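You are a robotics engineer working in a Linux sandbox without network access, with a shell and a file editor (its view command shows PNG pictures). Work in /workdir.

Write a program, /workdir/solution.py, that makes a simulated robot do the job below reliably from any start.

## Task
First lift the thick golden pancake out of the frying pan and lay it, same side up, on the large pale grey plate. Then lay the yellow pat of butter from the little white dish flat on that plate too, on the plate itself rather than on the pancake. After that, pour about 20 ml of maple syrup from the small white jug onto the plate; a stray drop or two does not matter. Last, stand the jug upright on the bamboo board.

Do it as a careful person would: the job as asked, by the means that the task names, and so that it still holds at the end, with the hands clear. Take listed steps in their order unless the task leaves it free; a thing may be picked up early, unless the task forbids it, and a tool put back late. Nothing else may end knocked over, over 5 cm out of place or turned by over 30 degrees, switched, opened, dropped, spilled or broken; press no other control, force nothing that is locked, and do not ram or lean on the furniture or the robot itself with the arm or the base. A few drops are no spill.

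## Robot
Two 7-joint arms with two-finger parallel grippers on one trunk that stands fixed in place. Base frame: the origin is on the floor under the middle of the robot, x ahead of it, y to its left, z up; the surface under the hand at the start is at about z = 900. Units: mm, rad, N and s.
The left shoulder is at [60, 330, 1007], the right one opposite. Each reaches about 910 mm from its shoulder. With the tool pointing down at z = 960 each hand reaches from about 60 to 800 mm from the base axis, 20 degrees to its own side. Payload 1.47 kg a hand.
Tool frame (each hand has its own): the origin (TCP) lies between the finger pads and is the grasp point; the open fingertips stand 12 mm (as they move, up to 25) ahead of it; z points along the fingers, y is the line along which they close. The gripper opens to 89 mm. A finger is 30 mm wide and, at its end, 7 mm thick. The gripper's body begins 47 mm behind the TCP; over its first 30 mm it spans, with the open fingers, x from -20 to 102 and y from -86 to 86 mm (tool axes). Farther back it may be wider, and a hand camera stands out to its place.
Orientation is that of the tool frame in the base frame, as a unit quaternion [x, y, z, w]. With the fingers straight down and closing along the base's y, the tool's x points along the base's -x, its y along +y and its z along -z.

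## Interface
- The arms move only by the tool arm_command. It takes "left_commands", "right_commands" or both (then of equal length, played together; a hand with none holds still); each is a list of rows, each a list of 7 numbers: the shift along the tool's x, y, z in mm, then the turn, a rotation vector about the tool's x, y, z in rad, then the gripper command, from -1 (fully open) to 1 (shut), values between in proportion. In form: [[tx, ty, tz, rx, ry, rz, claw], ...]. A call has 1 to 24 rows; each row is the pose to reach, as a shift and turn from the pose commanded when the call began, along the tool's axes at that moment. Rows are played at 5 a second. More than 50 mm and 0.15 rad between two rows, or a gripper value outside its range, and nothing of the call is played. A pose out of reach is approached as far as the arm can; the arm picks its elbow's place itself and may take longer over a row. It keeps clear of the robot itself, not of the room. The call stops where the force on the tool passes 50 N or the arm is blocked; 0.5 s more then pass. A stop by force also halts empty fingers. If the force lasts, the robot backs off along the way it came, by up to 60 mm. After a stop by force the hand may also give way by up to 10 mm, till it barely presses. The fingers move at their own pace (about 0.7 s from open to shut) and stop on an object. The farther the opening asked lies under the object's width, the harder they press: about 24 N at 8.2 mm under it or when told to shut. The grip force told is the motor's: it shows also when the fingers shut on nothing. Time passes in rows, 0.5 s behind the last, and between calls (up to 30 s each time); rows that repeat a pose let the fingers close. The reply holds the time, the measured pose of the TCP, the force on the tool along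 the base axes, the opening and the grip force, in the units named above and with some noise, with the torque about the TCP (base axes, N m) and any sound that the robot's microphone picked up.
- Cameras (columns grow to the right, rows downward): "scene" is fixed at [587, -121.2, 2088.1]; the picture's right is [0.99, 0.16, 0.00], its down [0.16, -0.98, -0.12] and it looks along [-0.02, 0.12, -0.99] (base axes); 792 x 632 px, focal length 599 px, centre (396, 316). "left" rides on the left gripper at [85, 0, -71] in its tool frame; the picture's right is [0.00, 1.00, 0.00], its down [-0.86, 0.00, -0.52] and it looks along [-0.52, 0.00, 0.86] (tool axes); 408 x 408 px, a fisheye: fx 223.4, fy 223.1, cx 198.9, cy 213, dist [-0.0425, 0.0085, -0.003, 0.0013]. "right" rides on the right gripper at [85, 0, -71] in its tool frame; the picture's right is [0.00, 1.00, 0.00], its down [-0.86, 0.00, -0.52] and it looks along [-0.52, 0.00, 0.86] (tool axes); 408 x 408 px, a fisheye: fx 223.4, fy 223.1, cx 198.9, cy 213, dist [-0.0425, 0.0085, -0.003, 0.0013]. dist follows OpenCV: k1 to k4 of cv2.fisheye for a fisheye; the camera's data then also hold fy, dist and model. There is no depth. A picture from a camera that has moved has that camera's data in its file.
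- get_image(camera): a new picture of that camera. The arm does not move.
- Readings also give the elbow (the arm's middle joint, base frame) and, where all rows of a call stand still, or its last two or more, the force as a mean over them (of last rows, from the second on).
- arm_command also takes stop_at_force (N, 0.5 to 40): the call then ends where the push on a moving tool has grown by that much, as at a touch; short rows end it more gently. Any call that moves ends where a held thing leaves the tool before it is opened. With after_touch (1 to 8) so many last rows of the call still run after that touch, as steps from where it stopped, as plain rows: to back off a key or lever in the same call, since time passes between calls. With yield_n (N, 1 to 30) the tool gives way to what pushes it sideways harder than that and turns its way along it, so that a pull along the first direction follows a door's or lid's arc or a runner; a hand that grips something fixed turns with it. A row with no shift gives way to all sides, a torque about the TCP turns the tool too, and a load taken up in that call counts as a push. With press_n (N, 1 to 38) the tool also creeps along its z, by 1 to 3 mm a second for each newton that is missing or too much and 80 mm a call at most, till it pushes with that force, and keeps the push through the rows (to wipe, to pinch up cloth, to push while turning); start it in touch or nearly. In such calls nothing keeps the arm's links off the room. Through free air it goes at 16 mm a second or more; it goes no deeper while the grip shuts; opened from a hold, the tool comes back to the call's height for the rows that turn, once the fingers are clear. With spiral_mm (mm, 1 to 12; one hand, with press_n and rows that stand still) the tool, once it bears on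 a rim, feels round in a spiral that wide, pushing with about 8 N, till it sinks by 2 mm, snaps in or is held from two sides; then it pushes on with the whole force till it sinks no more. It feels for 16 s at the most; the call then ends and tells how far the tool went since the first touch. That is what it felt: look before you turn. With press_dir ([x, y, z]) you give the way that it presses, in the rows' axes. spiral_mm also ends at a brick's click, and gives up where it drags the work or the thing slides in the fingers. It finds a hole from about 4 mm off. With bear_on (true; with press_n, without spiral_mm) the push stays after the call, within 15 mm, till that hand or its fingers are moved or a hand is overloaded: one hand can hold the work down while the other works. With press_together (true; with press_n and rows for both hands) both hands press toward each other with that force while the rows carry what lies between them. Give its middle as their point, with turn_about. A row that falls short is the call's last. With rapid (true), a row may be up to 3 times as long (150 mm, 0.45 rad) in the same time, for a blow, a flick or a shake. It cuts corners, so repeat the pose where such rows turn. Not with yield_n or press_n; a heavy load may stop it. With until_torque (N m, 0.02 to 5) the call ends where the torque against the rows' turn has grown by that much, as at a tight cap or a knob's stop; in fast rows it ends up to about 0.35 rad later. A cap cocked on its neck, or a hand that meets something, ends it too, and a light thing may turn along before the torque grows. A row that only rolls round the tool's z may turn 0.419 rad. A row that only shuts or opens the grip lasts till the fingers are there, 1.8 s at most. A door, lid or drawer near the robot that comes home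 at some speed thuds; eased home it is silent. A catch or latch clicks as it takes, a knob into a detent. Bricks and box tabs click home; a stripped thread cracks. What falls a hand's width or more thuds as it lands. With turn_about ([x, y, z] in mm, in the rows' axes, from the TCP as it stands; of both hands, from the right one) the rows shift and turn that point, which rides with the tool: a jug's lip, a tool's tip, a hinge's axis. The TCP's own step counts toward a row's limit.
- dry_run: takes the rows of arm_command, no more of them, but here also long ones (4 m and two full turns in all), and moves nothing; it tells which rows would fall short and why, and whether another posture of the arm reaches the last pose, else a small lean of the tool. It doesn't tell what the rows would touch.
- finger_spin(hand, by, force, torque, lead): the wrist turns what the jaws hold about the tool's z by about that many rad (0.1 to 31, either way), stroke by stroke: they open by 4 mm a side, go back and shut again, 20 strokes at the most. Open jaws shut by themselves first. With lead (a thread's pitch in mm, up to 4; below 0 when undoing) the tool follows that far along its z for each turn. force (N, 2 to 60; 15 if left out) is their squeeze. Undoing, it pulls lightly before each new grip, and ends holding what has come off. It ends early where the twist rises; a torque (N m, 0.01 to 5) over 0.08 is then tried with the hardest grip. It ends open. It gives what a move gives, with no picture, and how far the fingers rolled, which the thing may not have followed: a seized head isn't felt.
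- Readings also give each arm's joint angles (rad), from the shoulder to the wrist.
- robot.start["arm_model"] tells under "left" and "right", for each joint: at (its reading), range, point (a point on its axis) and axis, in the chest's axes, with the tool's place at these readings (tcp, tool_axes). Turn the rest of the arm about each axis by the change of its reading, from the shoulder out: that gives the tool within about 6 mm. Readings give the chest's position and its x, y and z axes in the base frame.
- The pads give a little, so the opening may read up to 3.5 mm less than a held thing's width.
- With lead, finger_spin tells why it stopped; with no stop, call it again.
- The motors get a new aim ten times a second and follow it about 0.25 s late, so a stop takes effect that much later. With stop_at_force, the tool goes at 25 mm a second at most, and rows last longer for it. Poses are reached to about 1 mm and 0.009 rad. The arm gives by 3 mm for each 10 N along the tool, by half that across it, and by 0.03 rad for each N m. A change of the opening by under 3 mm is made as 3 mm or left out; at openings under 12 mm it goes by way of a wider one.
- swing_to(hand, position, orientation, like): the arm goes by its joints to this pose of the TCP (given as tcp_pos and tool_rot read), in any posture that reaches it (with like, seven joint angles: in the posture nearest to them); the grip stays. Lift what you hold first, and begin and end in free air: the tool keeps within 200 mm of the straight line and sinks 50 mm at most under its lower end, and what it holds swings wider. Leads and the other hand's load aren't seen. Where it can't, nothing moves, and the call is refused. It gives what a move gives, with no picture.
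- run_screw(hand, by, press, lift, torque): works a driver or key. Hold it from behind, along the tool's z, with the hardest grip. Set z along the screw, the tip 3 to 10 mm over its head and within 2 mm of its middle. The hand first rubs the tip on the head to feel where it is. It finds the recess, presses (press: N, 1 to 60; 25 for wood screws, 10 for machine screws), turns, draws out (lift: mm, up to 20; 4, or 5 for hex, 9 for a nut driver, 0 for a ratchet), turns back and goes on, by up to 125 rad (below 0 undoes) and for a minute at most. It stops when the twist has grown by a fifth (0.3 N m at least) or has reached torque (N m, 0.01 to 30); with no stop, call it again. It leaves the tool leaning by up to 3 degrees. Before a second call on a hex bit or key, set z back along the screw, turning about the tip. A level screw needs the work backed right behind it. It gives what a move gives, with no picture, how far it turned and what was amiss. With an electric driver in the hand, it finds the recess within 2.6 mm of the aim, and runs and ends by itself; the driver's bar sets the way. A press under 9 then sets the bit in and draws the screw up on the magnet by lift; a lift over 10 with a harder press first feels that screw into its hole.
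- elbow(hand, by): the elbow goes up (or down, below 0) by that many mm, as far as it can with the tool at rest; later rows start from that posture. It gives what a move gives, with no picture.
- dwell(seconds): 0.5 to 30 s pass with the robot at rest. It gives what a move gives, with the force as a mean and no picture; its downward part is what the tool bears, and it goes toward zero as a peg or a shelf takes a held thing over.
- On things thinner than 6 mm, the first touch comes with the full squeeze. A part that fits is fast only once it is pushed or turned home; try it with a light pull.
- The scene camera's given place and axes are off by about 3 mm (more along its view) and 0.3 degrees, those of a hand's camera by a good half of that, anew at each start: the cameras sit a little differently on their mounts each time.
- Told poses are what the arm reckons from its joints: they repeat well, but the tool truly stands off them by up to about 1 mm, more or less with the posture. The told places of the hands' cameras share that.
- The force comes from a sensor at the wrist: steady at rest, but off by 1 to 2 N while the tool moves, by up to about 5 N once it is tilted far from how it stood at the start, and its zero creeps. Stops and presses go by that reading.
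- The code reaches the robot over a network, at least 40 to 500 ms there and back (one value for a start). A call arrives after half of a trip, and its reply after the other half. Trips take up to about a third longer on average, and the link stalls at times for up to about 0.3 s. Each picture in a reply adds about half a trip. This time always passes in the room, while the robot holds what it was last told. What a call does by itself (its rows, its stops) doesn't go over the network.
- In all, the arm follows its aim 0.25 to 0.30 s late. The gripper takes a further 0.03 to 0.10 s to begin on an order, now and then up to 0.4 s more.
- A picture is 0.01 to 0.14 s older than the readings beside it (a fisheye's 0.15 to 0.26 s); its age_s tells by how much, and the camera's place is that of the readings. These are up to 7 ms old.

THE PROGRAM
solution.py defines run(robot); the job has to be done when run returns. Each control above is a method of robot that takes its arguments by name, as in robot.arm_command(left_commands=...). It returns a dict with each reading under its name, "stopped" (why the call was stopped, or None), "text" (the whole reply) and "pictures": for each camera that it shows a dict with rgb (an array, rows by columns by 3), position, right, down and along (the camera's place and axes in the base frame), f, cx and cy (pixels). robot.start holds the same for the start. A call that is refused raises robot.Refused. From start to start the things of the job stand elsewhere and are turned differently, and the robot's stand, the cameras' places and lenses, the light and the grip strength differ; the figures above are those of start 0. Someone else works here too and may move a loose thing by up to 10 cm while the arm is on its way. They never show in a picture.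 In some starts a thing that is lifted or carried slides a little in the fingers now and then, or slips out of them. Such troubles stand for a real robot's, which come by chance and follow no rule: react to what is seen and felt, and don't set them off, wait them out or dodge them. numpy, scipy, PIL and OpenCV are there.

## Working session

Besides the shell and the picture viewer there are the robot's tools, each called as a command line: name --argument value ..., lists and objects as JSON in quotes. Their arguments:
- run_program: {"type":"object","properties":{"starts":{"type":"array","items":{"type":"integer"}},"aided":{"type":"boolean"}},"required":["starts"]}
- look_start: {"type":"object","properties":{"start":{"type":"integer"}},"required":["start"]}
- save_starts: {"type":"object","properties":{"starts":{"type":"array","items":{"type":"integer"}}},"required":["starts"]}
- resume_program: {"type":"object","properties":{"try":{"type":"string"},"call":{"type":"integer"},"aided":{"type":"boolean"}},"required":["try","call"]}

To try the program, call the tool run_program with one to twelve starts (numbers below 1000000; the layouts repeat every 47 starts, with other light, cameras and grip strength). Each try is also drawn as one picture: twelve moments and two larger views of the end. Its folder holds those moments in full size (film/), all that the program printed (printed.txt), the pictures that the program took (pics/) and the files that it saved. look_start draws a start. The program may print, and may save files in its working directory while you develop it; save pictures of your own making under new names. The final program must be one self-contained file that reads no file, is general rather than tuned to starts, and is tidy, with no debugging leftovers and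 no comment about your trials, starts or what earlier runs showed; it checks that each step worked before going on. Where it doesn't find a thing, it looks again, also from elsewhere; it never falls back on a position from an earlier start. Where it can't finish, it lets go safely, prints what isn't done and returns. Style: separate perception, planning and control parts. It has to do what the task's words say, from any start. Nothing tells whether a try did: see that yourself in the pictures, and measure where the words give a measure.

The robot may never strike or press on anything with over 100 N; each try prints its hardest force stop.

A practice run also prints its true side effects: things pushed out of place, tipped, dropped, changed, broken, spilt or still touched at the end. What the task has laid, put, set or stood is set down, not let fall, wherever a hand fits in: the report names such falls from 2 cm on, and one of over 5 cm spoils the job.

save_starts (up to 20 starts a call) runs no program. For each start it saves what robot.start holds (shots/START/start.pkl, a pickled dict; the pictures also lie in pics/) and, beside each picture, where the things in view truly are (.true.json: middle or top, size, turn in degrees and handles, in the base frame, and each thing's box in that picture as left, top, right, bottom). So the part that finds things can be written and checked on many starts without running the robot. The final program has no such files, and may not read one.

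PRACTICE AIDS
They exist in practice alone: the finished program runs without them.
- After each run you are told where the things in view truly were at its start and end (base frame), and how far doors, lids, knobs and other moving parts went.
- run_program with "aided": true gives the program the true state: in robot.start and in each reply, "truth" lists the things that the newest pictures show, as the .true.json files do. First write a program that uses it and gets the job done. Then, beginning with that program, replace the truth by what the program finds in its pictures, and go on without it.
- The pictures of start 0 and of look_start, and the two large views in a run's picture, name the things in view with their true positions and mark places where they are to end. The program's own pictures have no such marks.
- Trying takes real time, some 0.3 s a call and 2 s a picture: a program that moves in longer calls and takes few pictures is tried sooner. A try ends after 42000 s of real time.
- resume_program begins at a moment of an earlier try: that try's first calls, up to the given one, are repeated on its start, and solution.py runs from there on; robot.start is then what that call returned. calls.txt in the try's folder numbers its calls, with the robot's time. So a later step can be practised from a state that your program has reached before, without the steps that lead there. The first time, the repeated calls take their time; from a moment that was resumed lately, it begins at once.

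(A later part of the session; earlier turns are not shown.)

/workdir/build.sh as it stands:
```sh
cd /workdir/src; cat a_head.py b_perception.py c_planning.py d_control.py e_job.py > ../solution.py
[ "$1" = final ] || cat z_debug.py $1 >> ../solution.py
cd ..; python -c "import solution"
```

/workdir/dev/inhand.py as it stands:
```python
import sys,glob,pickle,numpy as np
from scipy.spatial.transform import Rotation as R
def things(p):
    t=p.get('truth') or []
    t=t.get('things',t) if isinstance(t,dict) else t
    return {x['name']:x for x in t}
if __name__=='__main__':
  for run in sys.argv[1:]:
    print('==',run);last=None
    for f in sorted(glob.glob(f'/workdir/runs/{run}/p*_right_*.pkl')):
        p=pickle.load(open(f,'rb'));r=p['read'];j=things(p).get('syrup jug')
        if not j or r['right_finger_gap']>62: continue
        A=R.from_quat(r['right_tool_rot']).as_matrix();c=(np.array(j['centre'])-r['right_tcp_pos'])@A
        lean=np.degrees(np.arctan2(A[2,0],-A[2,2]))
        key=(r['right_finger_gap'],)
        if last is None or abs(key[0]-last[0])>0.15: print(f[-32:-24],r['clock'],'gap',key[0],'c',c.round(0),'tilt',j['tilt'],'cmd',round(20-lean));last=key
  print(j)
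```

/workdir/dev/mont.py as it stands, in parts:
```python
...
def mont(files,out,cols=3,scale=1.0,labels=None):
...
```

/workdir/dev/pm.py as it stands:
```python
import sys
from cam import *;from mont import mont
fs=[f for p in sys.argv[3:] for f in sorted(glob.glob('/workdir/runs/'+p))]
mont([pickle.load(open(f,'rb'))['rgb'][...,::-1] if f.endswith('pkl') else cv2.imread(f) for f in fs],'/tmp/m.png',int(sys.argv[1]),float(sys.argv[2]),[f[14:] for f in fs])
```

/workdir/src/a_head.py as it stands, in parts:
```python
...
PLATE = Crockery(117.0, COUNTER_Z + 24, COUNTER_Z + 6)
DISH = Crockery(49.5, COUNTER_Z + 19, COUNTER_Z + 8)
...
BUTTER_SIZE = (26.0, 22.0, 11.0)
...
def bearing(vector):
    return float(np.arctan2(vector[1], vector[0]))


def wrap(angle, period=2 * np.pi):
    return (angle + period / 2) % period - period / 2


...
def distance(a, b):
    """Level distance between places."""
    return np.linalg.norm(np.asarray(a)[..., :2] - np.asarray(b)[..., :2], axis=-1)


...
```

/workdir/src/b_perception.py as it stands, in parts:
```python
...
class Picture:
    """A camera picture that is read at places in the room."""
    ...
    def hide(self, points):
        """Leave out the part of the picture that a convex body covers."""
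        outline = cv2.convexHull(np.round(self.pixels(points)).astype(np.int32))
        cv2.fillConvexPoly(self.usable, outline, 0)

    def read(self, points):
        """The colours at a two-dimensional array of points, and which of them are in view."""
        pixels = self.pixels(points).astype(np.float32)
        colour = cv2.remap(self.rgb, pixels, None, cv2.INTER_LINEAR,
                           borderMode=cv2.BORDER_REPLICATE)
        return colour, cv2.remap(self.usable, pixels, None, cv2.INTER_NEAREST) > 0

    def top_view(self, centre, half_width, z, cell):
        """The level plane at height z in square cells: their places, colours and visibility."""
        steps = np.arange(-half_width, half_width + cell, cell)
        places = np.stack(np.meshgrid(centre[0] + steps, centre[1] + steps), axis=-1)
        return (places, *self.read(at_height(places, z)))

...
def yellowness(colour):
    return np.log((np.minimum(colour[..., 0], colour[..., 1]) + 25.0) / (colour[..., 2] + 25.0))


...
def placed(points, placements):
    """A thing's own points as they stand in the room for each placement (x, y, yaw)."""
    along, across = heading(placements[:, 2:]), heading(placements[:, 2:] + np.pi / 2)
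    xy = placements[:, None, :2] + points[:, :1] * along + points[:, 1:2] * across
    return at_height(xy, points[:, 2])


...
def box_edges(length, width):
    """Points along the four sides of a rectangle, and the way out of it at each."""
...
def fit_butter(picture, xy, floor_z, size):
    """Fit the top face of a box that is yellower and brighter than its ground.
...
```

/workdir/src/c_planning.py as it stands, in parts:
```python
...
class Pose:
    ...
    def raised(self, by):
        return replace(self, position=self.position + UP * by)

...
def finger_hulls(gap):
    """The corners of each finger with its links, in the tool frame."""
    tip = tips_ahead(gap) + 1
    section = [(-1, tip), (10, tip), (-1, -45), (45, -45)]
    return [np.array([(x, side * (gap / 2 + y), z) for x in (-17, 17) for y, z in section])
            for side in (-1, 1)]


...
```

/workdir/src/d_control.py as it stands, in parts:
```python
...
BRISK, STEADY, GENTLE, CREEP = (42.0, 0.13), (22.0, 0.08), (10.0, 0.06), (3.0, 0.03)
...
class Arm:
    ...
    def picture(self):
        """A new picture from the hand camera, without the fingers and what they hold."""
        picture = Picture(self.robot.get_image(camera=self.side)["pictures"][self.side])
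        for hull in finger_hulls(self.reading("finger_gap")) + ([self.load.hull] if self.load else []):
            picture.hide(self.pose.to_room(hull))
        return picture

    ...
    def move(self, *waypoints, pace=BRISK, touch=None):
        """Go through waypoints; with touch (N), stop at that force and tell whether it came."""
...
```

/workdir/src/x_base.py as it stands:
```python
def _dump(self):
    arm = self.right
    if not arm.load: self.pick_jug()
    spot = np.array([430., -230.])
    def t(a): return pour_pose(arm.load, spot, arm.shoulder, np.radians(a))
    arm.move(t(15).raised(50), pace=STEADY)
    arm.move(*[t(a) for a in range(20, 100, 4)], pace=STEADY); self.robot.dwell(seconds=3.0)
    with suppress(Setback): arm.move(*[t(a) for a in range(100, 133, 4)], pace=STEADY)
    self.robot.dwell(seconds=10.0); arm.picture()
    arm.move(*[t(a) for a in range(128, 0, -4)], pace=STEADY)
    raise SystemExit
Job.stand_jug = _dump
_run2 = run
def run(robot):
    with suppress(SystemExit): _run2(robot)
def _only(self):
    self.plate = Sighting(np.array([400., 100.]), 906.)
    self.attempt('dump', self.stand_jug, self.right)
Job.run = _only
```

```bash
cd /workdir; bash build.sh x_base.py; cat > dev/meter.sh <<'E'
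for d in "$@"; do echo "== $d"; grep -E "PIC|puddle_volume|METER" $d/log.txt | awk '/PIC/{j=$NF; sub(/.*\//,"",j)} /puddle_volume/{v=$2; q=$3 $4 $5; if(pend) print pend; pend=(v>0)?sprintf("  true %s puddle %.1f %s",j,v,q):""} /METER/{if(pend) print pend, "cmd",$2,"meter",$4; pend=""} END{if(pend)print pend}'; done
E
bash dev/meter.sh runs/017_start[2-9]; grep -h "PIC" runs/017_start[2-9]/log.txt | awk '{print $NF}' | grep -E "/(9|1[0-9])[0-9]$"
```

```text
== runs/017_start2
  true 55 puddle 3.0 (1871,1870,1.61) cmd 55.0 meter 3.0
  true 58 puddle 7.1 (3692,3698,1.91) cmd 58.0 meter 8.1
  true 61 puddle 14.7 (5151,5597,2.62) cmd 61.0 meter 14.4
  true 63 puddle 19.7 (5424,6191,3.18) cmd 63.8 meter 19.8
  true 28 puddle 23.6 (6797,8909,2.65)
== runs/017_start3
  true 58 puddle 1.6 (1195,1195,1.36) cmd 58.0 meter 1.6
  true 61 puddle 8.0 (3503,3667,2.19) cmd 61.0 meter 7.9
  true 64 puddle 14.0 (4621,5082,2.76) cmd 64.0 meter 14.0
  true 67 puddle 17.9 (4924,5689,3.14) cmd 67.0 meter 18.9
  true 68 puddle 24.3 (5043,7379,3.3) cmd 67.8 meter 22.4
  true 28 puddle 30.1 (7005,10763,2.79)
== runs/017_start4
  true 64 puddle 5.6 (3049,3054,1.83) cmd 64.0 meter 5.6
  true 67 puddle 11.3 (4226,4432,2.55) cmd 67.0 meter 11.5
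  true 70 puddle 17.4 (4760,5324,3.27) cmd 70.0 meter 17.5
  true 71 puddle 20.1 (4899,5774,3.48) cmd 71.3 meter 20.1
  true 28 puddle 25.4 (7201,9670,2.63)
== runs/017_start5
  true 60 puddle 4.3 (2456,2455,1.75) cmd 64.0 meter 4.3
  true 64 puddle 10.4 (4213,4620,2.26) cmd 67.0 meter 10.4
  true 66 puddle 16.7 (4854,5612,2.98) cmd 70.0 meter 16.6
  true 68 puddle 19.1 (4925,5856,3.26) cmd 71.7 meter 19.6
  true 25 puddle 23.8 (6535,9642,2.47)
== runs/017_start7
  true 61 puddle 0.1 (128,128,0.56) cmd 61.0 meter 0.1
  true 64 puddle 8.1 (3546,3664,2.21) cmd 64.0 meter 8.1
  true 67 puddle 14.5 (4521,5274,2.75) cmd 67.0 meter 14.3
  true 70 puddle 22.4 (5301,6125,3.65) cmd 69.8 meter 21.2
  true 28 puddle 24.4 (6114,8986,2.72)
== runs/017_start8
  true 61 puddle 3.2 (1931,1931,1.63) cmd 61.0 meter 3.2
  true 64 puddle 9.1 (3839,4142,2.2) cmd 64.0 meter 9.2
  true 67 puddle 13.4 (4408,4916,2.72) cmd 67.0 meter 14.3
  true 69 puddle 19.4 (4665,5541,3.49) cmd 69.8 meter 19.7
  true 28 puddle 24.6 (6133,8858,2.78)
== runs/017_start9
  true 54 puddle 3.6 (1865,1865,1.93) cmd 58.0 meter 3.6
  true 57 puddle 9.2 (4127,4149,2.21) cmd 61.0 meter 9.4
  true 60 puddle 17.7 (5570,6220,2.85) cmd 64.0 meter 16.6
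  true 62 puddle 21.8 (5659,6548,3.34) cmd 65.7 meter 20.9
  true 24 puddle 25.2 (6777,9680,2.6)
jug=431,-234,1065/132
jug=429,-231,1063/132
jug=428,-233,1068/132
jug=434,-225,1065/129
jug=431,-232,1063/132
jug=430,-233,1064/132
jug=427,-229,1069/125
```

run_program --starts '[2,3,4,5,7,8,9]' --aided true

```text
start 2: the program ran to its end; ended at 62 s after 20 calls; force stops 0; side effects: spilled 79 ml or g; syrup jug is still touched; something was spilt; picture: runs/018_start2/film.png
truly, at the start (base frame, mm): golden pancake middle [749.0, 359.0, 960.0]; serving plate middle [350.0, 107.0, 912.0], turned 177.0 degrees; butter pat middle [370.0, 350.0, 914.0]; syrup jug middle [318.0, -138.0, 940.0], turned 47.0 degrees; bamboo board top [662.0, -160.0, 918.0], turned -90.0 degrees; butter dish middle [370.0, 350.0, 910.0], turned -90.0 degrees; bamboo board middle [662.0, -160.0, 909.0], turned -90.0 degrees; fork middle [650.0, -202.0, 929.0], turned -2.0 degrees; spoon middle [650.0, -245.0, 927.0], turned 1.0 degrees; top kitchen unit drawer middle [497.0, -92.0, 778.0], slid to 0.0 (shut 0.0, open 475.0); front right knob middle [577.0, 365.0, 916.0], turned to 0.0 degrees (shut 0.0, open 160.0)
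truly, at the end (base frame, mm): golden pancake middle [749.0, 359.0, 960.0]; serving plate middle [350.0, 107.0, 912.0], turned 177.0 degrees; butter pat middle [370.0, 350.0, 914.0]; syrup jug middle [441.0, -178.0, 988.0], turned 78.0 degrees; bamboo board top [662.0, -160.0, 918.0], turned -90.0 degrees; bamboo board middle [662.0, -160.0, 909.0], turned -90.0 degrees; top kitchen unit drawer middle [497.0, -92.0, 778.0], slid to 0.0 (shut 0.0, open 475.0); fork middle [650.0, -202.0, 929.0], turned -2.0 degrees; spoon middle [650.0, -245.0, 927.0], turned 1.0 degrees; butter dish middle [370.0, 350.0, 910.0], turned -90.0 degrees; small dark pancake middle [592.0, -528.0, 929.0]; back left knob middle [577.0, 525.0, 916.0], turned to 0.0 degrees (shut 0.0, open 160.0); back right knob middle [577.0, 445.0, 916.0], turned to 0.0 degrees (shut 0.0, open 160.0); cooling rack middle [650.0, -525.0, 908.0], turned -88.0 degrees; front left knob middle [577.0, 605.0, 916.0], turned to 0.0 degrees (shut 0.0, open 160.0); front right knob middle [577.0, 365.0, 916.0], turned to 0.0 degrees (shut 0.0, open 160.0)
truly, parts that move: top kitchen unit drawer slides from 0 (shut) to 475 (open) mm: 0 at the start, 0 to 0 on the way, 0 at the end; front right knob turns from 0 (shut) to 160 (open) degrees: 0 at the start, 0 to 0 on the way, 0 at the end; back left knob turns from 0 (shut) to 160 (open) degrees: 0 at the start, 0 to 0 on the way, 0 at the end; back right knob turns from 0 (shut) to 160 (open) degrees: 0 at the start, 0 to 0 on the way, 0 at the end; front left knob turns from 0 (shut) to 160 (open) degrees: 0 at the start, 0 to 0 on the way, 0 at the end; oven mode dial turns from 0 (shut) to 270 (open) degrees: 0 at the start, 0 to 0 on the way, 0 at the end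; oven temperature dial turns from 0 (shut) to 260 (open) degrees: 0 at the start, 0 to 0 on the way, 0 at the end

start 3: the program ran to its end; ended at 72 s after 23 calls; force stops 0; side effects: spilled 69 ml or g; syrup jug is still touched; something was spilt; picture: runs/018_start3/film.png
truly, at the start (base frame, mm): golden pancake middle [749.0, 359.0, 960.0]; serving plate middle [390.0, 150.0, 912.0], turned -90.0 degrees; butter pat middle [370.0, 350.0, 914.0]; syrup jug middle [356.0, -111.0, 940.0], turned -16.0 degrees; bamboo board top [662.0, -160.0, 918.0], turned -90.0 degrees; butter dish middle [370.0, 350.0, 910.0], turned -90.0 degrees; oven temperature dial middle [237.0, 315.0, 806.0], turned to 0.0 degrees (shut 0.0, open 260.0); front right knob middle [577.0, 365.0, 916.0], turned to 0.0 degrees (shut 0.0, open 160.0); back right knob middle [577.0, 445.0, 916.0], turned to 0.0 degrees (shut 0.0, open 160.0)
truly, at the end (base frame, mm): golden pancake middle [749.0, 359.0, 960.0]; serving plate middle [390.0, 150.0, 912.0], turned -90.0 degrees; butter pat middle [370.0, 350.0, 914.0]; syrup jug middle [439.0, -182.0, 988.0], turned 80.0 degrees; bamboo board top [662.0, -160.0, 918.0], turned -90.0 degrees; top kitchen unit drawer middle [497.0, -92.0, 778.0], slid to 0.0 (shut 0.0, open 475.0); bamboo board middle [662.0, -160.0, 909.0], turned -90.0 degrees; fork middle [650.0, -202.0, 929.0], turned -2.0 degrees; spoon middle [650.0, -245.0, 927.0], turned 1.0 degrees; butter dish middle [370.0, 350.0, 910.0], turned -90.0 degrees; second kitchen unit drawer middle [497.0, -92.0, 635.0], slid to 0.0 (shut 0.0, open 475.0); small dark pancake middle [592.0, -528.0, 929.0]; back left knob middle [577.0, 525.0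, 916.0], turned to 0.0 degrees (shut 0.0, open 160.0); back right knob middle [577.0, 445.0, 916.0], turned to 0.0 degrees (shut 0.0, open 160.0); cooling rack middle [650.0, -525.0, 908.0], turned -88.0 degrees; front left knob middle [577.0, 605.0, 916.0], turned to 0.0 degrees (shut 0.0, open 160.0)
truly, parts that move: oven temperature dial turns from 0 (shut) to 260 (open) degrees: 0 at the start, 0 to 0 on the way, 0 at the end; front right knob turns from 0 (shut) to 160 (open) degrees: 0 at the start, 0 to 0 on the way, 0 at the end; back right knob turns from 0 (shut) to 160 (open) degrees: 0 at the start, 0 to 0 on the way, 0 at the end; back left knob turns from 0 (shut) to 160 (open) degrees: 0 at the start, 0 to 0 on the way, 0 at the end; front left knob turns from 0 (shut) to 160 (open) degrees: 0 at the start, 0 to 0 on the way, 0 at the end; oven mode dial turns from 0 (shut) to 270 (open) degrees: 0 at the start, 0 to 0 on the way, 0 at the end; top kitchen unit drawer slides from 0 (shut) to 475 (open) mm: 0 at the start, 0 to 0 on the way, 0 at the end; second kitchen unit drawer slides from 0 (shut) to 475 (open) mm: 0 at the start, 0 to 0 on the way, 0 at the end

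start 4: the program ran to its end; ended at 56 s after 20 calls; force stops 0; side effects: spilled 60 ml or g; syrup jug is still touched; something was spilt; picture: runs/018_start4/film.png
truly, at the start (base frame, mm): golden pancake middle [799.0, 359.0, 960.0]; serving plate middle [440.0, 150.0, 912.0], turned -90.0 degrees; butter pat middle [420.0, 350.0, 914.0]; syrup jug middle [391.0, -166.0, 940.0], turned 63.0 degrees; bamboo board top [712.0, -160.0, 918.0], turned -90.0 degrees; butter dish middle [420.0, 350.0, 910.0], turned -90.0 degrees
truly, at the end (base frame, mm): golden pancake middle [799.0, 359.0, 960.0]; serving plate middle [440.0, 150.0, 912.0], turned -90.0 degrees; butter pat middle [420.0, 350.0, 914.0]; syrup jug middle [438.0, -176.0, 987.0], turned 81.0 degrees; bamboo board top [712.0, -160.0, 918.0], turned -90.0 degrees; top kitchen unit drawer middle [547.0, -92.0, 778.0], slid to 0.0 (shut 0.0, open 475.0); bamboo board middle [712.0, -160.0, 909.0], turned -90.0 degrees; fork middle [700.0, -202.0, 929.0], turned -2.0 degrees; spoon middle [700.0, -245.0, 927.0], turned 1.0 degrees; butter dish middle [420.0, 350.0, 910.0], turned -90.0 degrees; second kitchen unit drawer middle [547.0, -92.0, 635.0], slid to 0.0 (shut 0.0, open 475.0); small dark pancake middle [642.0, -528.0, 929.0]; oven mode dial middle [287.0, 655.0, 806.0], turned to 0.0 degrees (shut 0.0, open 270.0); back left knob middle [627.0, 525.0, 916.0], turned to 0.0 degrees (shut 0.0, open 160.0); oven temperature dial middle [287.0, 315.0, 806.0], turned to 0.0 degrees (shut 0.0, open 260.0); back right knob middle [627.0, 445.0, 916.0], turned to 0.0 degrees (shut 0.0, open 160.0)
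truly, parts that move: oven mode dial turns from 0 (shut) to 270 (open) degrees: 0 at the start, 0 to 0 on the way, 0 at the end; back left knob turns from 0 (shut) to 160 (open) degrees: 0 at the start, 0 to 0 on the way, 0 at the end; oven temperature dial turns from 0 (shut) to 260 (open) degrees: 0 at the start, 0 to 0 on the way, 0 at the end; back right knob turns from 0 (shut) to 160 (open) degrees: 0 at the start, 0 to 0 on the way, 0 at the end; front left knob turns from 0 (shut) to 160 (open) degrees: 0 at the start, 0 to 0 on the way, 0 at the end; top kitchen unit drawer slides from 0 (shut) to 475 (open) mm: 0 at the start, 0 to 0 on the way, 0 at the end; second kitchen unit drawer slides from 0 (shut) to 475 (open) mm: 0 at the start, 0 to 0 on the way, 0 at the end

start 5: the program ran to its end; ended at 59 s after 21 calls; force stops 0; side effects: spilled 66 ml or g; syrup jug is still touched; something was spilt; picture: runs/018_start5/film.png
truly, at the start (base frame, mm): golden pancake middle [749.0, 409.0, 960.0]; serving plate middle [374.0, 106.0, 912.0], turned 0.0 degrees; butter pat middle [370.0, 400.0, 914.0]; syrup jug middle [338.0, -198.0, 940.0], turned -108.0 degrees; bamboo board top [662.0, -110.0, 918.0], turned -90.0 degrees; butter dish middle [370.0, 400.0, 910.0], turned -90.0 degrees
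truly, at the end (base frame, mm): golden pancake middle [749.0, 409.0, 960.0]; serving plate middle [374.0, 106.0, 912.0], turned 0.0 degrees; butter pat middle [370.0, 400.0, 914.0]; syrup jug middle [439.0, -183.0, 989.0], turned 77.0 degrees; bamboo board top [662.0, -110.0, 918.0], turned -90.0 degrees; fork middle [650.0, -152.0, 929.0], turned -2.0 degrees; bamboo board middle [662.0, -110.0, 909.0], turned -90.0 degrees; spoon middle [650.0, -195.0, 927.0], turned 1.0 degrees; top kitchen unit drawer middle [497.0, -42.0, 778.0], slid to 0.0 (shut 0.0, open 475.0); butter dish middle [370.0, 400.0, 910.0], turned -90.0 degrees; small dark pancake middle [592.0, -478.0, 929.0]; cooling rack middle [650.0, -475.0, 908.0], turned -88.0 degrees; second kitchen unit drawer middle [497.0, -42.0, 635.0], slid to 0.0 (shut 0.0, open 475.0); back right knob middle [577.0, 495.0, 916.0], turned to 0.0 degrees (shut 0.0, open 160.0); large dark pancake middle [706.0, -472.0, 931.0]; back left knob middle [577.0, 575.0, 916.0], turned to 0.0 degrees (shut 0.0, open 160.0)
truly, parts that move: back right knob turns from 0 (shut) to 160 (open) degrees: 0 at the start, 0 to 0 on the way, 0 at the end; back left knob turns from 0 (shut) to 160 (open) degrees: 0 at the start, 0 to 0 on the way, 0 at the end; front right knob turns from 0 (shut) to 160 (open) degrees: 0 at the start, 0 to 0 on the way, 0 at the end; oven temperature dial turns from 0 (shut) to 260 (open) degrees: 0 at the start, 0 to 0 on the way, 0 at the end; front left knob turns from 0 (shut) to 160 (open) degrees: 0 at the start, 0 to 0 on the way, 0 at the end; oven mode dial turns from 0 (shut) to 270 (open) degrees: 0 at the start, 0 to 0 on the way, 0 at the end; top kitchen unit drawer slides from 0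 (shut) to 475 (open) mm: 0 at the start, 0 to 0 on the way, 0 at the end; second kitchen unit drawer slides from 0 (shut) to 475 (open) mm: 0 at the start, 0 to 0 on the way, 0 at the end

start 7: the program ran to its end; ended at 63 s after 21 calls; force stops 0; side effects: spilled 61 ml or g; syrup jug is still touched; something was spilt; picture: runs/018_start7/film.png
truly, at the start (base frame, mm): golden pancake middle [799.0, 309.0, 960.0]; serving plate middle [402.0, 60.0, 912.0], turned -88.0 degrees; butter pat middle [420.0, 300.0, 914.0]; syrup jug middle [393.0, -293.0, 940.0], turned -151.0 degrees; bamboo board top [712.0, -210.0, 918.0], turned -90.0 degrees; butter dish middle [420.0, 300.0, 910.0], turned -90.0 degrees
truly, at the end (base frame, mm): golden pancake middle [799.0, 309.0, 960.0]; serving plate middle [402.0, 60.0, 912.0], turned -88.0 degrees; butter pat middle [420.0, 300.0, 914.0]; syrup jug middle [438.0, -181.0, 989.0], turned 78.0 degrees; bamboo board top [712.0, -210.0, 918.0], turned -90.0 degrees; top kitchen unit drawer middle [547.0, -142.0, 778.0], slid to 0.0 (shut 0.0, open 475.0); bamboo board middle [712.0, -210.0, 909.0], turned -90.0 degrees; fork middle [700.0, -252.0, 929.0], turned -2.0 degrees; spoon middle [700.0, -295.0, 927.0], turned 1.0 degrees; butter dish middle [420.0, 300.0, 910.0], turned -90.0 degrees; second kitchen unit drawer middle [547.0, -142.0, 635.0], slid to 0.0 (shut 0.0, open 475.0); oven mode dial middle [287.0, 605.0, 806.0], turned to 0.0 degrees (shut 0.0, open 270.0); back left knob middle [627.0, 475.0, 916.0], turned to 0.0 degrees (shut 0.0, open 160.0); front left knob middle [627.0, 555.0, 916.0], turned to 0.0 degrees (shut 0.0, open 160.0); back right knob middle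 [627.0, 395.0, 916.0], turned to 0.0 degrees (shut 0.0, open 160.0); small dark pancake middle [642.0, -578.0, 929.0]
truly, parts that move: oven mode dial turns from 0 (shut) to 270 (open) degrees: 0 at the start, 0 to 0 on the way, 0 at the end; back left knob turns from 0 (shut) to 160 (open) degrees: 0 at the start, 0 to 0 on the way, 0 at the end; front left knob turns from 0 (shut) to 160 (open) degrees: 0 at the start, 0 to 0 on the way, 0 at the end; back right knob turns from 0 (shut) to 160 (open) degrees: 0 at the start, 0 to 0 on the way, 0 at the end; top kitchen unit drawer slides from 0 (shut) to 475 (open) mm: 0 at the start, 0 to 0 on the way, 0 at the end; second kitchen unit drawer slides from 0 (shut) to 475 (open) mm: 0 at the start, 0 to 0 on the way, 0 at the end

start 8: the program ran to its end; ended at 64 s after 21 calls; force stops 0; side effects: spilled 64 ml or g; syrup jug is still touched; something was spilt; picture: runs/018_start8/film.png
truly, at the start (base frame, mm): golden pancake middle [749.0, 359.0, 960.0]; serving plate middle [390.0, 150.0, 912.0], turned -90.0 degrees; butter pat middle [370.0, 350.0, 914.0]; syrup jug middle [360.0, -273.0, 940.0], turned -62.0 degrees; bamboo board top [662.0, -160.0, 918.0], turned -90.0 degrees; butter dish middle [370.0, 350.0, 910.0], turned -90.0 degrees; oven temperature dial middle [237.0, 315.0, 806.0], turned to 0.0 degrees (shut 0.0, open 260.0)
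truly, at the end (base frame, mm): golden pancake middle [749.0, 359.0, 960.0]; serving plate middle [390.0, 150.0, 912.0], turned -90.0 degrees; butter pat middle [370.0, 350.0, 914.0]; syrup jug middle [436.0, -178.0, 989.0], turned 82.0 degrees; bamboo board top [662.0, -160.0, 918.0], turned -90.0 degrees; top kitchen unit drawer middle [497.0, -92.0, 778.0], slid to 0.0 (shut 0.0, open 475.0); bamboo board middle [662.0, -160.0, 909.0], turned -90.0 degrees; fork middle [650.0, -202.0, 929.0], turned -2.0 degrees; spoon middle [650.0, -245.0, 927.0], turned 1.0 degrees; butter dish middle [370.0, 350.0, 910.0], turned -90.0 degrees; second kitchen unit drawer middle [497.0, -92.0, 635.0], slid to 0.0 (shut 0.0, open 475.0); small dark pancake middle [592.0, -528.0, 929.0]; back left knob middle [577.0, 525.0, 916.0], turned to 0.0 degrees (shut 0.0, open 160.0); back right knob middle [577.0, 445.0, 916.0], turned to 0.0 degrees (shut 0.0, open 160.0); cooling rack middle [650.0, -525.0, 908.0], turned -88.0 degrees; front left knob middle [577.0, 605.0, 916.0], turned to 0.0 degrees (shut 0.0, open 160.0)
truly, parts that move: oven temperature dial turns from 0 (shut) to 260 (open) degrees: 0 at the start, 0 to 0 on the way, 0 at the end; back left knob turns from 0 (shut) to 160 (open) degrees: 0 at the start, 0 to 0 on the way, 0 at the end; back right knob turns from 0 (shut) to 160 (open) degrees: 0 at the start, 0 to 0 on the way, 0 at the end; front left knob turns from 0 (shut) to 160 (open) degrees: 0 at the start, 0 to 0 on the way, 0 at the end; front right knob turns from 0 (shut) to 160 (open) degrees: 0 at the start, 0 to 0 on the way, 0 at the end; oven mode dial turns from 0 (shut) to 270 (open) degrees: 0 at the start, 0 to 0 on the way, 0 at the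 end; top kitchen unit drawer slides from 0 (shut) to 475 (open) mm: 0 at the start, 0 to 0 on the way, 0 at the end; second kitchen unit drawer slides from 0 (shut) to 475 (open) mm: 0 at the start, 0 to 0 on the way, 0 at the end

start 9: the program ran to its end; ended at 56 s after 20 calls; force stops 0; side effects: spilled 80 ml or g; syrup jug is still touched; something was spilt; picture: runs/018_start9/film.png
truly, at the start (base frame, mm): golden pancake middle [749.0, 359.0, 960.0]; serving plate middle [355.0, 84.0, 912.0], turned 89.0 degrees; butter pat middle [370.0, 350.0, 914.0]; syrup jug middle [384.0, -164.0, 940.0], turned 52.0 degrees; bamboo board top [662.0, -160.0, 918.0], turned -90.0 degrees; butter dish middle [370.0, 350.0, 910.0], turned -90.0 degrees
truly, at the end (base frame, mm): golden pancake middle [749.0, 359.0, 960.0]; serving plate middle [355.0, 84.0, 912.0], turned 89.0 degrees; butter pat middle [370.0, 350.0, 914.0]; syrup jug middle [438.0, -180.0, 988.0], turned 80.0 degrees; bamboo board top [662.0, -160.0, 918.0], turned -90.0 degrees; top kitchen unit drawer middle [497.0, -92.0, 778.0], slid to 0.0 (shut 0.0, open 475.0); bamboo board middle [662.0, -160.0, 909.0], turned -90.0 degrees; fork middle [650.0, -202.0, 929.0], turned -2.0 degrees; spoon middle [650.0, -245.0, 927.0], turned 1.0 degrees; butter dish middle [370.0, 350.0, 910.0], turned -90.0 degrees; second kitchen unit drawer middle [497.0, -92.0, 635.0], slid to 0.0 (shut 0.0, open 475.0); small dark pancake middle [592.0, -528.0, 929.0]; back left knob middle [577.0, 525.0, 916.0], turned to 0.0 degrees (shut 0.0, open 160.0); back right knob middle [577.0, 445.0, 916.0], turned to 0.0 degrees (shut 0.0, open 160.0); cooling rack middle [650.0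, -525.0, 908.0], turned -88.0 degrees; front left knob middle [577.0, 605.0, 916.0], turned to 0.0 degrees (shut 0.0, open 160.0)
truly, parts that move: back left knob turns from 0 (shut) to 160 (open) degrees: 0 at the start, 0 to 0 on the way, 0 at the end; back right knob turns from 0 (shut) to 160 (open) degrees: 0 at the start, 0 to 0 on the way, 0 at the end; front left knob turns from 0 (shut) to 160 (open) degrees: 0 at the start, 0 to 0 on the way, 0 at the end; front right knob turns from 0 (shut) to 160 (open) degrees: 0 at the start, 0 to 0 on the way, 0 at the end; oven mode dial turns from 0 (shut) to 270 (open) degrees: 0 at the start, 0 to 0 on the way, 0 at the end; oven temperature dial turns from 0 (shut) to 260 (open) degrees: 0 at the start, 0 to 0 on the way, 0 at the end; top kitchen unit drawer slides from 0 (shut) to 475 (open) mm: 0 at the start, 0 to 0 on the way, 0 at the end; second kitchen unit drawer slides from 0 (shut) to 475 (open) mm: 0 at the start, 0 to 0 on the way, 0 at the end
```

```bash
cd /workdir; python - <<'E'
s=open('src/x_base.py').read()
s=s.replace("    arm.move(t(15).raised(50), pace=STEADY)\n","""    def weigh():
        arm.move(t(0).raised(50), pace=STEADY); self.robot.dwell(seconds=1.0)
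        for k in range(2):
            o = self.robot.dwell(seconds=6.0); print(o['clock'], o['right_mean force'] if 'right_mean force' in o else o['text'])
    weigh()
""").replace("    raise SystemExit","    weigh()\n    raise SystemExit")
open('src/x_weigh.py','w').write(s)
E
bash build.sh x_weigh.py; grep -n -B3 -A12 "lay_butter" runs/017_start1/log.txt | sed -n 10,42p | cut -c1-150; ls runs/017_start1 | head -30 | tr '\n' ' '
```

```text
67-    find_plate 439.2 147.8 906 yaw 0  0.02s
68-49 76.5 travel<inspect_plate l 403 166 1043 Fz -0.1 gap 88.7 0.0 
69-50 PIC 15 left pancake=484,165,922 plate=440,150,912 pat=399,193,912 jug=420,-37,940/0
70-    find_plate 439.1 147.8 906 yaw 0  0.02s
71-51 PIC 16 left pancake=484,165,922 plate=440,150,912 pat=399,193,912 jug=420,-37,940/0
72-    find_butter None [0.11, 0.1, 0.09] 0.18s
73-    find_pancake 479.9 166.5 906 yaw 0  0.02s
74-52 78.7 set_gap<recover l 402 166 1043 Fz 0.0 gap 88.7 0.2 
75-    find_dish 415.5 347.1 908 yaw 0  0.07s
76-53 81.8 travel<serve_butter l 416 352 994 Fz 0.2 gap 88.7 0.0 
calls.txt film film.png log.txt p000_scene_scene_picture.pkl p001_left_inspect_plate.pkl p002_left_inspect_plate.pkl p003_left_serve_pancake.pkl p004_left_serve_pancake.pkl p005_left_bring_to_plate.pkl p006_left_bring_to_plate.pkl p007_left_inspect_plate.pkl p008_left_inspect_plate.pkl p009_left_serve_pancake.pkl p010_left_serve_butter.pkl p011_left_serve_butter.pkl p012_left_bring_to_plate.pkl p013_left_bring_to_plate.pkl p014_left_inspect_plate.pkl p015_left_inspect_plate.pkl p016_left_serve_butter.pkl p017_left_serve_butter.pkl p018_scene_scene_picture.pkl p019_left_serve_butter.pkl p020_left_rough_places.pkl p021_left_serve_butter.pkl p022_left_rough_places.pkl p023_left_rough_places.pkl p024_left_rough_places.pkl p025_left_serve_butter.pkl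 
```

run_program --starts '[2,9]' --aided true

```text
start 2: the program ran to its end; ended at 95 s after 27 calls; force stops 0; side effects: spilled 79 ml or g; syrup jug is still touched; something was spilt; picture: runs/019_start2/film.png
truly, at the start (base frame, mm): golden pancake middle [749.0, 359.0, 960.0]; serving plate middle [350.0, 107.0, 912.0], turned 177.0 degrees; butter pat middle [370.0, 350.0, 914.0]; syrup jug middle [318.0, -138.0, 940.0], turned 47.0 degrees; bamboo board top [662.0, -160.0, 918.0], turned -90.0 degrees; butter dish middle [370.0, 350.0, 910.0], turned -90.0 degrees; bamboo board middle [662.0, -160.0, 909.0], turned -90.0 degrees; fork middle [650.0, -202.0, 929.0], turned -2.0 degrees; spoon middle [650.0, -245.0, 927.0], turned 1.0 degrees; top kitchen unit drawer middle [497.0, -92.0, 778.0], slid to 0.0 (shut 0.0, open 475.0); front right knob middle [577.0, 365.0, 916.0], turned to 0.0 degrees (shut 0.0, open 160.0)
truly, at the end (base frame, mm): golden pancake middle [749.0, 359.0, 960.0]; serving plate middle [350.0, 107.0, 912.0], turned 177.0 degrees; butter pat middle [370.0, 350.0, 914.0]; syrup jug middle [441.0, -181.0, 1035.0], turned 77.0 degrees; bamboo board top [662.0, -160.0, 918.0], turned -90.0 degrees; fork middle [650.0, -202.0, 929.0], turned -2.0 degrees; bamboo board middle [662.0, -160.0, 909.0], turned -90.0 degrees; spoon middle [650.0, -245.0, 927.0], turned 1.0 degrees; top kitchen unit drawer middle [497.0, -92.0, 778.0], slid to 0.0 (shut 0.0, open 475.0); butter dish middle [370.0, 350.0, 910.0], turned -90.0 degrees; small dark pancake middle [592.0, -528.0, 929.0]; back left knob middle [577.0, 525.0, 916.0], turned to 0.0 degrees (shut 0.0, open 160.0); back right knob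 middle [577.0, 445.0, 916.0], turned to 0.0 degrees (shut 0.0, open 160.0); front left knob middle [577.0, 605.0, 916.0], turned to 0.0 degrees (shut 0.0, open 160.0); cooling rack middle [650.0, -525.0, 908.0], turned -88.0 degrees; front right knob middle [577.0, 365.0, 916.0], turned to 0.0 degrees (shut 0.0, open 160.0)
truly, parts that move: top kitchen unit drawer slides from 0 (shut) to 475 (open) mm: 0 at the start, 0 to 0 on the way, 0 at the end; front right knob turns from 0 (shut) to 160 (open) degrees: 0 at the start, 0 to 0 on the way, 0 at the end; back left knob turns from 0 (shut) to 160 (open) degrees: 0 at the start, 0 to 0 on the way, 0 at the end; back right knob turns from 0 (shut) to 160 (open) degrees: 0 at the start, 0 to 0 on the way, 0 at the end; front left knob turns from 0 (shut) to 160 (open) degrees: 0 at the start, 0 to 0 on the way, 0 at the end; oven mode dial turns from 0 (shut) to 270 (open) degrees: 0 at the start, 0 to 0 on the way, 0 at the end; oven temperature dial turns from 0 (shut) to 260 (open) degrees: 0 at the start, 0 to 0 on the way, 0 at the end
38.0 [0.04, -0.1, -3.51]
45.0 [0.05, -0.12, -3.45]
87.7 [0.05, -0.11, -2.35]
94.7 [0.07, -0.11, -2.39]

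start 9: the program ran to its end; ended at 104 s after 39 calls; force stops 0; side effects: spilled 80 ml or g; syrup jug is still touched; something was spilt; picture: runs/019_start9/film.png
truly, at the start (base frame, mm): golden pancake middle [749.0, 359.0, 960.0]; serving plate middle [355.0, 84.0, 912.0], turned 89.0 degrees; butter pat middle [370.0, 350.0, 914.0]; syrup jug middle [384.0, -164.0, 940.0], turned 52.0 degrees; bamboo board top [662.0, -160.0, 918.0], turned -90.0 degrees; butter dish middle [370.0, 350.0, 910.0], turned -90.0 degrees
truly, at the end (base frame, mm): golden pancake middle [749.0, 359.0, 960.0]; serving plate middle [355.0, 84.0, 912.0], turned 89.0 degrees; butter pat middle [370.0, 350.0, 914.0]; syrup jug middle [437.0, -183.0, 1032.0], turned 80.0 degrees; bamboo board top [662.0, -160.0, 918.0], turned -90.0 degrees; bamboo board middle [662.0, -160.0, 909.0], turned -90.0 degrees; fork middle [650.0, -202.0, 929.0], turned -2.0 degrees; spoon middle [650.0, -245.0, 927.0], turned 1.0 degrees; top kitchen unit drawer middle [497.0, -92.0, 778.0], slid to 0.0 (shut 0.0, open 475.0); butter dish middle [370.0, 350.0, 910.0], turned -90.0 degrees; small dark pancake middle [592.0, -528.0, 929.0]; back left knob middle [577.0, 525.0, 916.0], turned to 0.0 degrees (shut 0.0, open 160.0); back right knob middle [577.0, 445.0, 916.0], turned to 0.0 degrees (shut 0.0, open 160.0); front left knob middle [577.0, 605.0, 916.0], turned to 0.0 degrees (shut 0.0, open 160.0); cooling rack middle [650.0, -525.0, 908.0], turned -88.0 degrees; front right knob middle [577.0, 365.0, 916.0], turned to 0.0 degrees (shut 0.0, open 160.0)
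truly, parts that move: back left knob turns from 0 (shut) to 160 (open) degrees: 0 at the start, 0 to 0 on the way, 0 at the end; back right knob turns from 0 (shut) to 160 (open) degrees: 0 at the start, 0 to 0 on the way, 0 at the end; front left knob turns from 0 (shut) to 160 (open) degrees: 0 at the start, 0 to 0 on the way, 0 at the end; front right knob turns from 0 (shut) to 160 (open) degrees: 0 at the start, 0 to 0 on the way, 0 at the end; oven mode dial turns from 0 (shut) to 270 (open) degrees: 0 at the start, 0 to 0 on the way, 0 at the end; oven temperature dial turns from 0 (shut) to 260 (open) degrees: 0 at the start, 0 to 0 on the way, 0 at the end; top kitchen unit drawer slides from 0 (shut) to 475 (open) mm: 0 at the start, 0 to 0 on the way, 0 at the end; second kitchen unit drawer slides from 0 (shut) to 475 (open) mm: 0 at the start, 0 to 0 on the way, 0 at the end
Could not dump at this attempt: the load slipped
50.3 [0.64, 0.39, -4.35]
57.0 [0.65, 0.4, -4.37]
97.1 [0.79, 0.39, -3.39]
103.8 [0.79, 0.39, -3.36]
```

```bash
cd /workdir/dev; python pm.py 4 1.0 '017_start1/p011*pkl' '017_start1/p016*pkl' '017_start2/p016*pkl' '017_start7/p016*pkl'; grep -h -A1 "find_butter" ../runs/01[467]_start*/log.txt | grep -B1 find_pancake | grep find_butter | cut -c16-80; grep -B8 -A6 "left the tool" ../runs/019_start9/log.txt | cut -c1-130
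```

```text
 432.1 136.1 906 yaw -8 [0.25, 0.15, 0.14] 0.18s
 340.9 239.4 906 yaw -8 [0.33, 0.14, 0.12] 0.18s
 390.9 191.7 906 yaw -16 [0.36, 0.15, 0.13] 0.20s
 313.1 185.2 906 yaw -15 [0.26, 0.13, 0.12] 0.19s
 331.7 208.1 906 yaw -5 [0.25, 0.1, 0.09] 0.17s
 438.8 139.3 906 yaw -11 [0.26, 0.14, 0.13] 0.18s
 348.3 244.7 906 yaw -2 [0.34, 0.11, 0.05] 0.19s
 396.0 202.4 906 yaw -5 [0.33, 0.15, 0.11] 0.17s
 None [0.11, 0.1, 0.09] 0.18s
 303.4 163.7 906 yaw -35 [0.29, 0.11, 0.1] 0.18s
 339.6 203.5 906 yaw -37 [0.28, 0.14, 0.13] 0.18s
 398.3 194.0 906 yaw -7 [0.31, 0.13, 0.09] 0.19s
 333.7 149.5 906 yaw -13 [0.3, 0.12, 0.12] 0.15s
 376.3 93.7 906 yaw 10 [0.28, 0.12, 0.08] 0.18s
 352.5 190.5 906 yaw 5 [0.22, 0.11, 0.06] 0.18s
 319.5 123.1 906 yaw -8 [0.32, 0.1, 0.09] 0.19s
    find_jug 375.3 -175.8 900 yaw -128 [0.83, 0.29, 0.24, 0.12] 0.10s
6 12.5 travel<pick_jug r 410 -132 1034 Fz -1.4 gap 88.8 0.1 
7 PIC 2 right pancake=749,359,960 plate=355,84,912 pat=370,350,914 jug=384,-164,940/0
    find_jug 375.5 -176.4 900 yaw -128 [0.84, 0.32, 0.24, 0.2] 0.11s
8 14.0 set_gap<pick_jug r 410 -132 1034 Fz -1.2 gap 76.0 0.0 
9 15.3 pick_jug<_dump r 380 -171 1017 Fz -1.2 gap 76.0 0.0 
10 19.0 pick_jug<_dump r 380 -172 942 Fz -1.3 gap 76.0 0.0 
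11 20.8 set_gap<pick_jug r 380 -171 942 Fz -1.2 gap 59.6 27.6 
12 22.8 pick_jug<_dump r 380 -172 1009 Fz -1.4 gap 37.2 1.6 ): the held thing left the tool; the commanded 
13 23.7 set_gap<recover r 380 -172 1009 Fz -1.4 gap 0.0 21.7 
14 25.4 set_gap<recover r 380 -172 1009 Fz -1.3 gap 88.8 0.0 
15 26.3 rise<recover r 380 -172 1030 Fz -1.4 gap 88.8 0.1 
16 27.9 travel<pick_jug r 409 -132 1034 Fz -1.0 gap 88.8 0.1 
17 PIC 3 right pancake=749,359,960 plate=355,84,912 pat=370,350,914 jug=381,-168,940/0
    find_jug 371.8 -180.6 900 yaw -128 [0.84, 0.31, 0.23, 0.21] 0.11s
```

View /tmp/m.png

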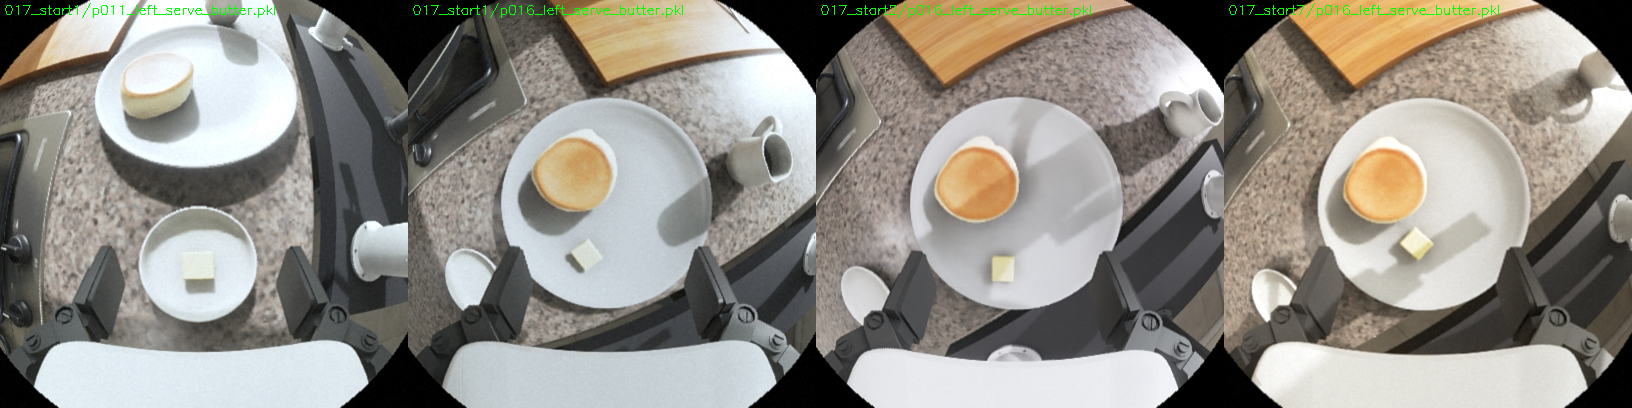

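```bash
cd /workdir/dev; cat > tb.py <<'E'
import sys,glob,pickle
exec(open('../src/a_head.py').read()+open('../src/b_perception.py').read()+open('../src/c_planning.py').read())
from inhand import things
def load(f):
    d=pickle.load(open(f,'rb'));P=Picture(d);r=d['read'];h='left' if '_left_' in f else 'right'
    A=Rotation.from_quat(r[h+'_tool_rot']).as_matrix()
    for hull in finger_hulls(r[h+'_finger_gap']): P.hide(np.array(r[h+'_tcp_pos'])+hull@A.T)
    return d,P,things(d)
def butter_set(pat='0[1-9][0-9]_start*'):
    for f in sorted(glob.glob(f'/workdir/runs/{pat}/p*_left_*_butter.pkl')):
        d,P,T=load(f)
        if 'butter pat' not in T or d['read']['left_finger_gap']<30:continue
        t=T['butter pat'];c=np.array(t['centre'])
        if distance(P.position,c)>110 or P.position[2]>1160:continue
        k=np.array(t['corners']);dd=sorted([k[0]-k[3],k[0]-k[1]],key=np.linalg.norm)[1]
        ware=DISH if 'butter dish' in T and distance(T['butter dish']['centre'],c)<40 else PLATE
        g=np.array(T['butter dish' if ware is DISH else 'serving plate']['centre'][:2])
        yield f,P,c,bearing(dd),ware,g
if __name__=='__main__':
    from mont import mont
    ims=[];names=[]
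    for f,P,c,y,ware,g in butter_set():
        pl,q=fit_butter(P,c[:2],ware.floor_z,BUTTER_SIZE)
        places,col,seen=P.top_view(c,36,ware.floor_z+11,.5)
        D=distance(places,c);Y=yellowness(col);B=np.log(col[...,0]+25)
        if ware is PLATE or len(names)==0 or names[-1][:7]!=f[14:17]+'/'+f.split('start')[1][:2]+'d':
            names.append(f[14:17]+'/'+f.split('start')[1][:2]+('d' if ware is DISH else 'p')+' %.2f %.2f'%(q,np.median(Y[D<9])-np.median(Y[(D>20)&(D<30)])));ims.append(col.astype(np.uint8)[...,::-1].copy())
    mont(ims,'/tmp/m.png',9,1.2,names)
E
python tb.py
```

```text
(no output)
```

View /tmp/m.png

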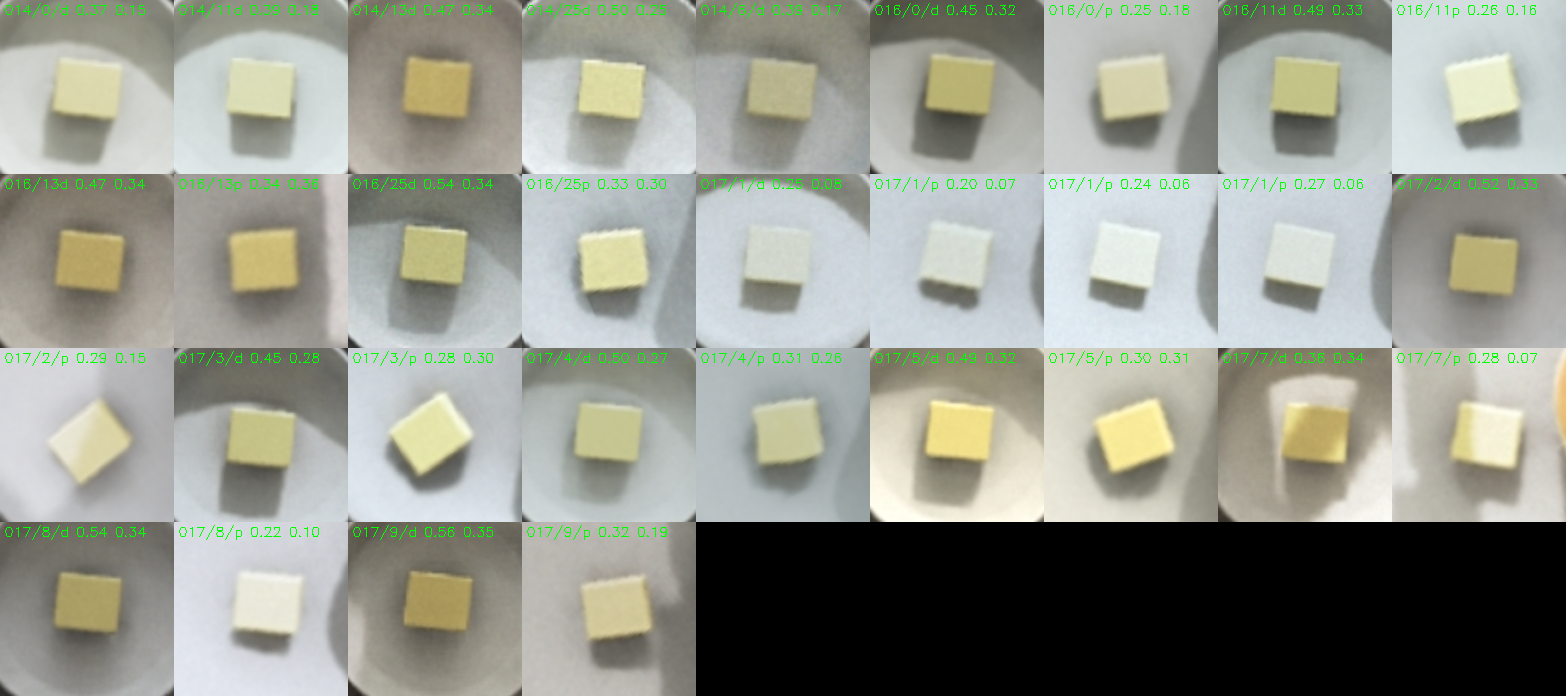

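```bash
cd /workdir/dev; cat > tb2.py <<'E'
from tb import *
import time
def outline_scores(picture, near, within, floor_z, size=BUTTER_SIZE):
    cell=1.0
    places, colour, seen = picture.top_view(near, within + 30, floor_z + size[2], cell)
    colour=cv2.GaussianBlur(colour,(0,0),1.0)
    ups=[]
    for feature,faint in ((yellowness(colour),FY),(np.log(colour[...,0]+25),FB)):
        g=np.stack(np.gradient(feature)[::-1],-1)
        ups.append(seen[...,None]*g/np.hypot(np.linalg.norm(g,axis=-1,keepdims=True),faint))
    edge,out=box_edges(*size[:2])
    best=np.full(seen.shape,-1.);by=best*0
    for yaw in np.arange(0,np.pi,np.pi/18):
        pl=np.array([[0,0,yaw]]);E=placed(edge,pl)[0].reshape(4,10,3);O=placed(out,pl)[0].reshape(4,10,3)
        sides=[]
        for e,o in zip(E,O):
            k=np.zeros((41,41),np.float32);np.add.at(k,tuple(np.round(e[:,1::-1]/cell+20).astype(int).T),.1)
            s=COMB([(-u@o[0,:2])**3 for u in ups])
            sides.append(cv2.filter2D(s.astype(np.float32),-1,k))
        sc=.5*np.mean(sides,0)+.5*np.min(sides,0)
        by=np.where(sc>best,yaw,by);best=np.maximum(best,sc)
    return places,best,by
S=list(butter_set())
for FY,FB,nm,COMB in ((.006,.012,'max',lambda a:np.max(a,0)),(.006,.012,'mean',lambda a:np.mean(a,0)),(.003,.006,'mean',lambda a:np.mean(a,0)),(.006,.012,'pmean',lambda a:np.mean(np.maximum(a,0),0))):
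  R=[]
  for f,P,c,y,ware,g in S:
    t=time.time();places,sc,by=outline_scores(P,g,130,ware.floor_z);D=distance(places,c)
    i=np.unravel_index(np.argmax(sc*(D<8)),sc.shape)
    R.append((sc[i],sc[D>20].max(),sc[(D>20)&(distance(places,g)<ware.radius-15)].max(),D[i],abs(np.degrees(wrap(by[i]-y,np.pi))),time.time()-t))
  R=np.array(R);print(FY,nm,'true',np.sort(R[:,0])[:6].round(2),'false',np.sort(R[:,1])[-4:].round(2),'in ware',np.sort(R[:,2])[-4:].round(2),R[:,3:].max(0).round(2))
E
python tb2.py
```

```text
0.006 max true [0.75 0.75 0.78 0.81 0.82 0.83] false [0.63 0.64 0.65 0.65] in ware [0.63 0.63 0.65 0.65] [5.1  5.6  1.38]
0.006 mean true [0.33 0.36 0.4  0.4  0.41 0.44] false [0.28 0.31 0.32 0.32] in ware [0.19 0.19 0.2  0.24] [ 5.1  11.31  1.35]
0.003 mean true [0.44 0.46 0.49 0.52 0.53 0.53] false [0.37 0.37 0.38 0.38] in ware [0.24 0.24 0.24 0.26] [ 4.24 81.31  1.42]
0.006 pmean true [0.5  0.52 0.54 0.57 0.57 0.58] false [0.32 0.32 0.33 0.33] in ware [0.31 0.31 0.32 0.33] [4.47 8.75 1.47]
```

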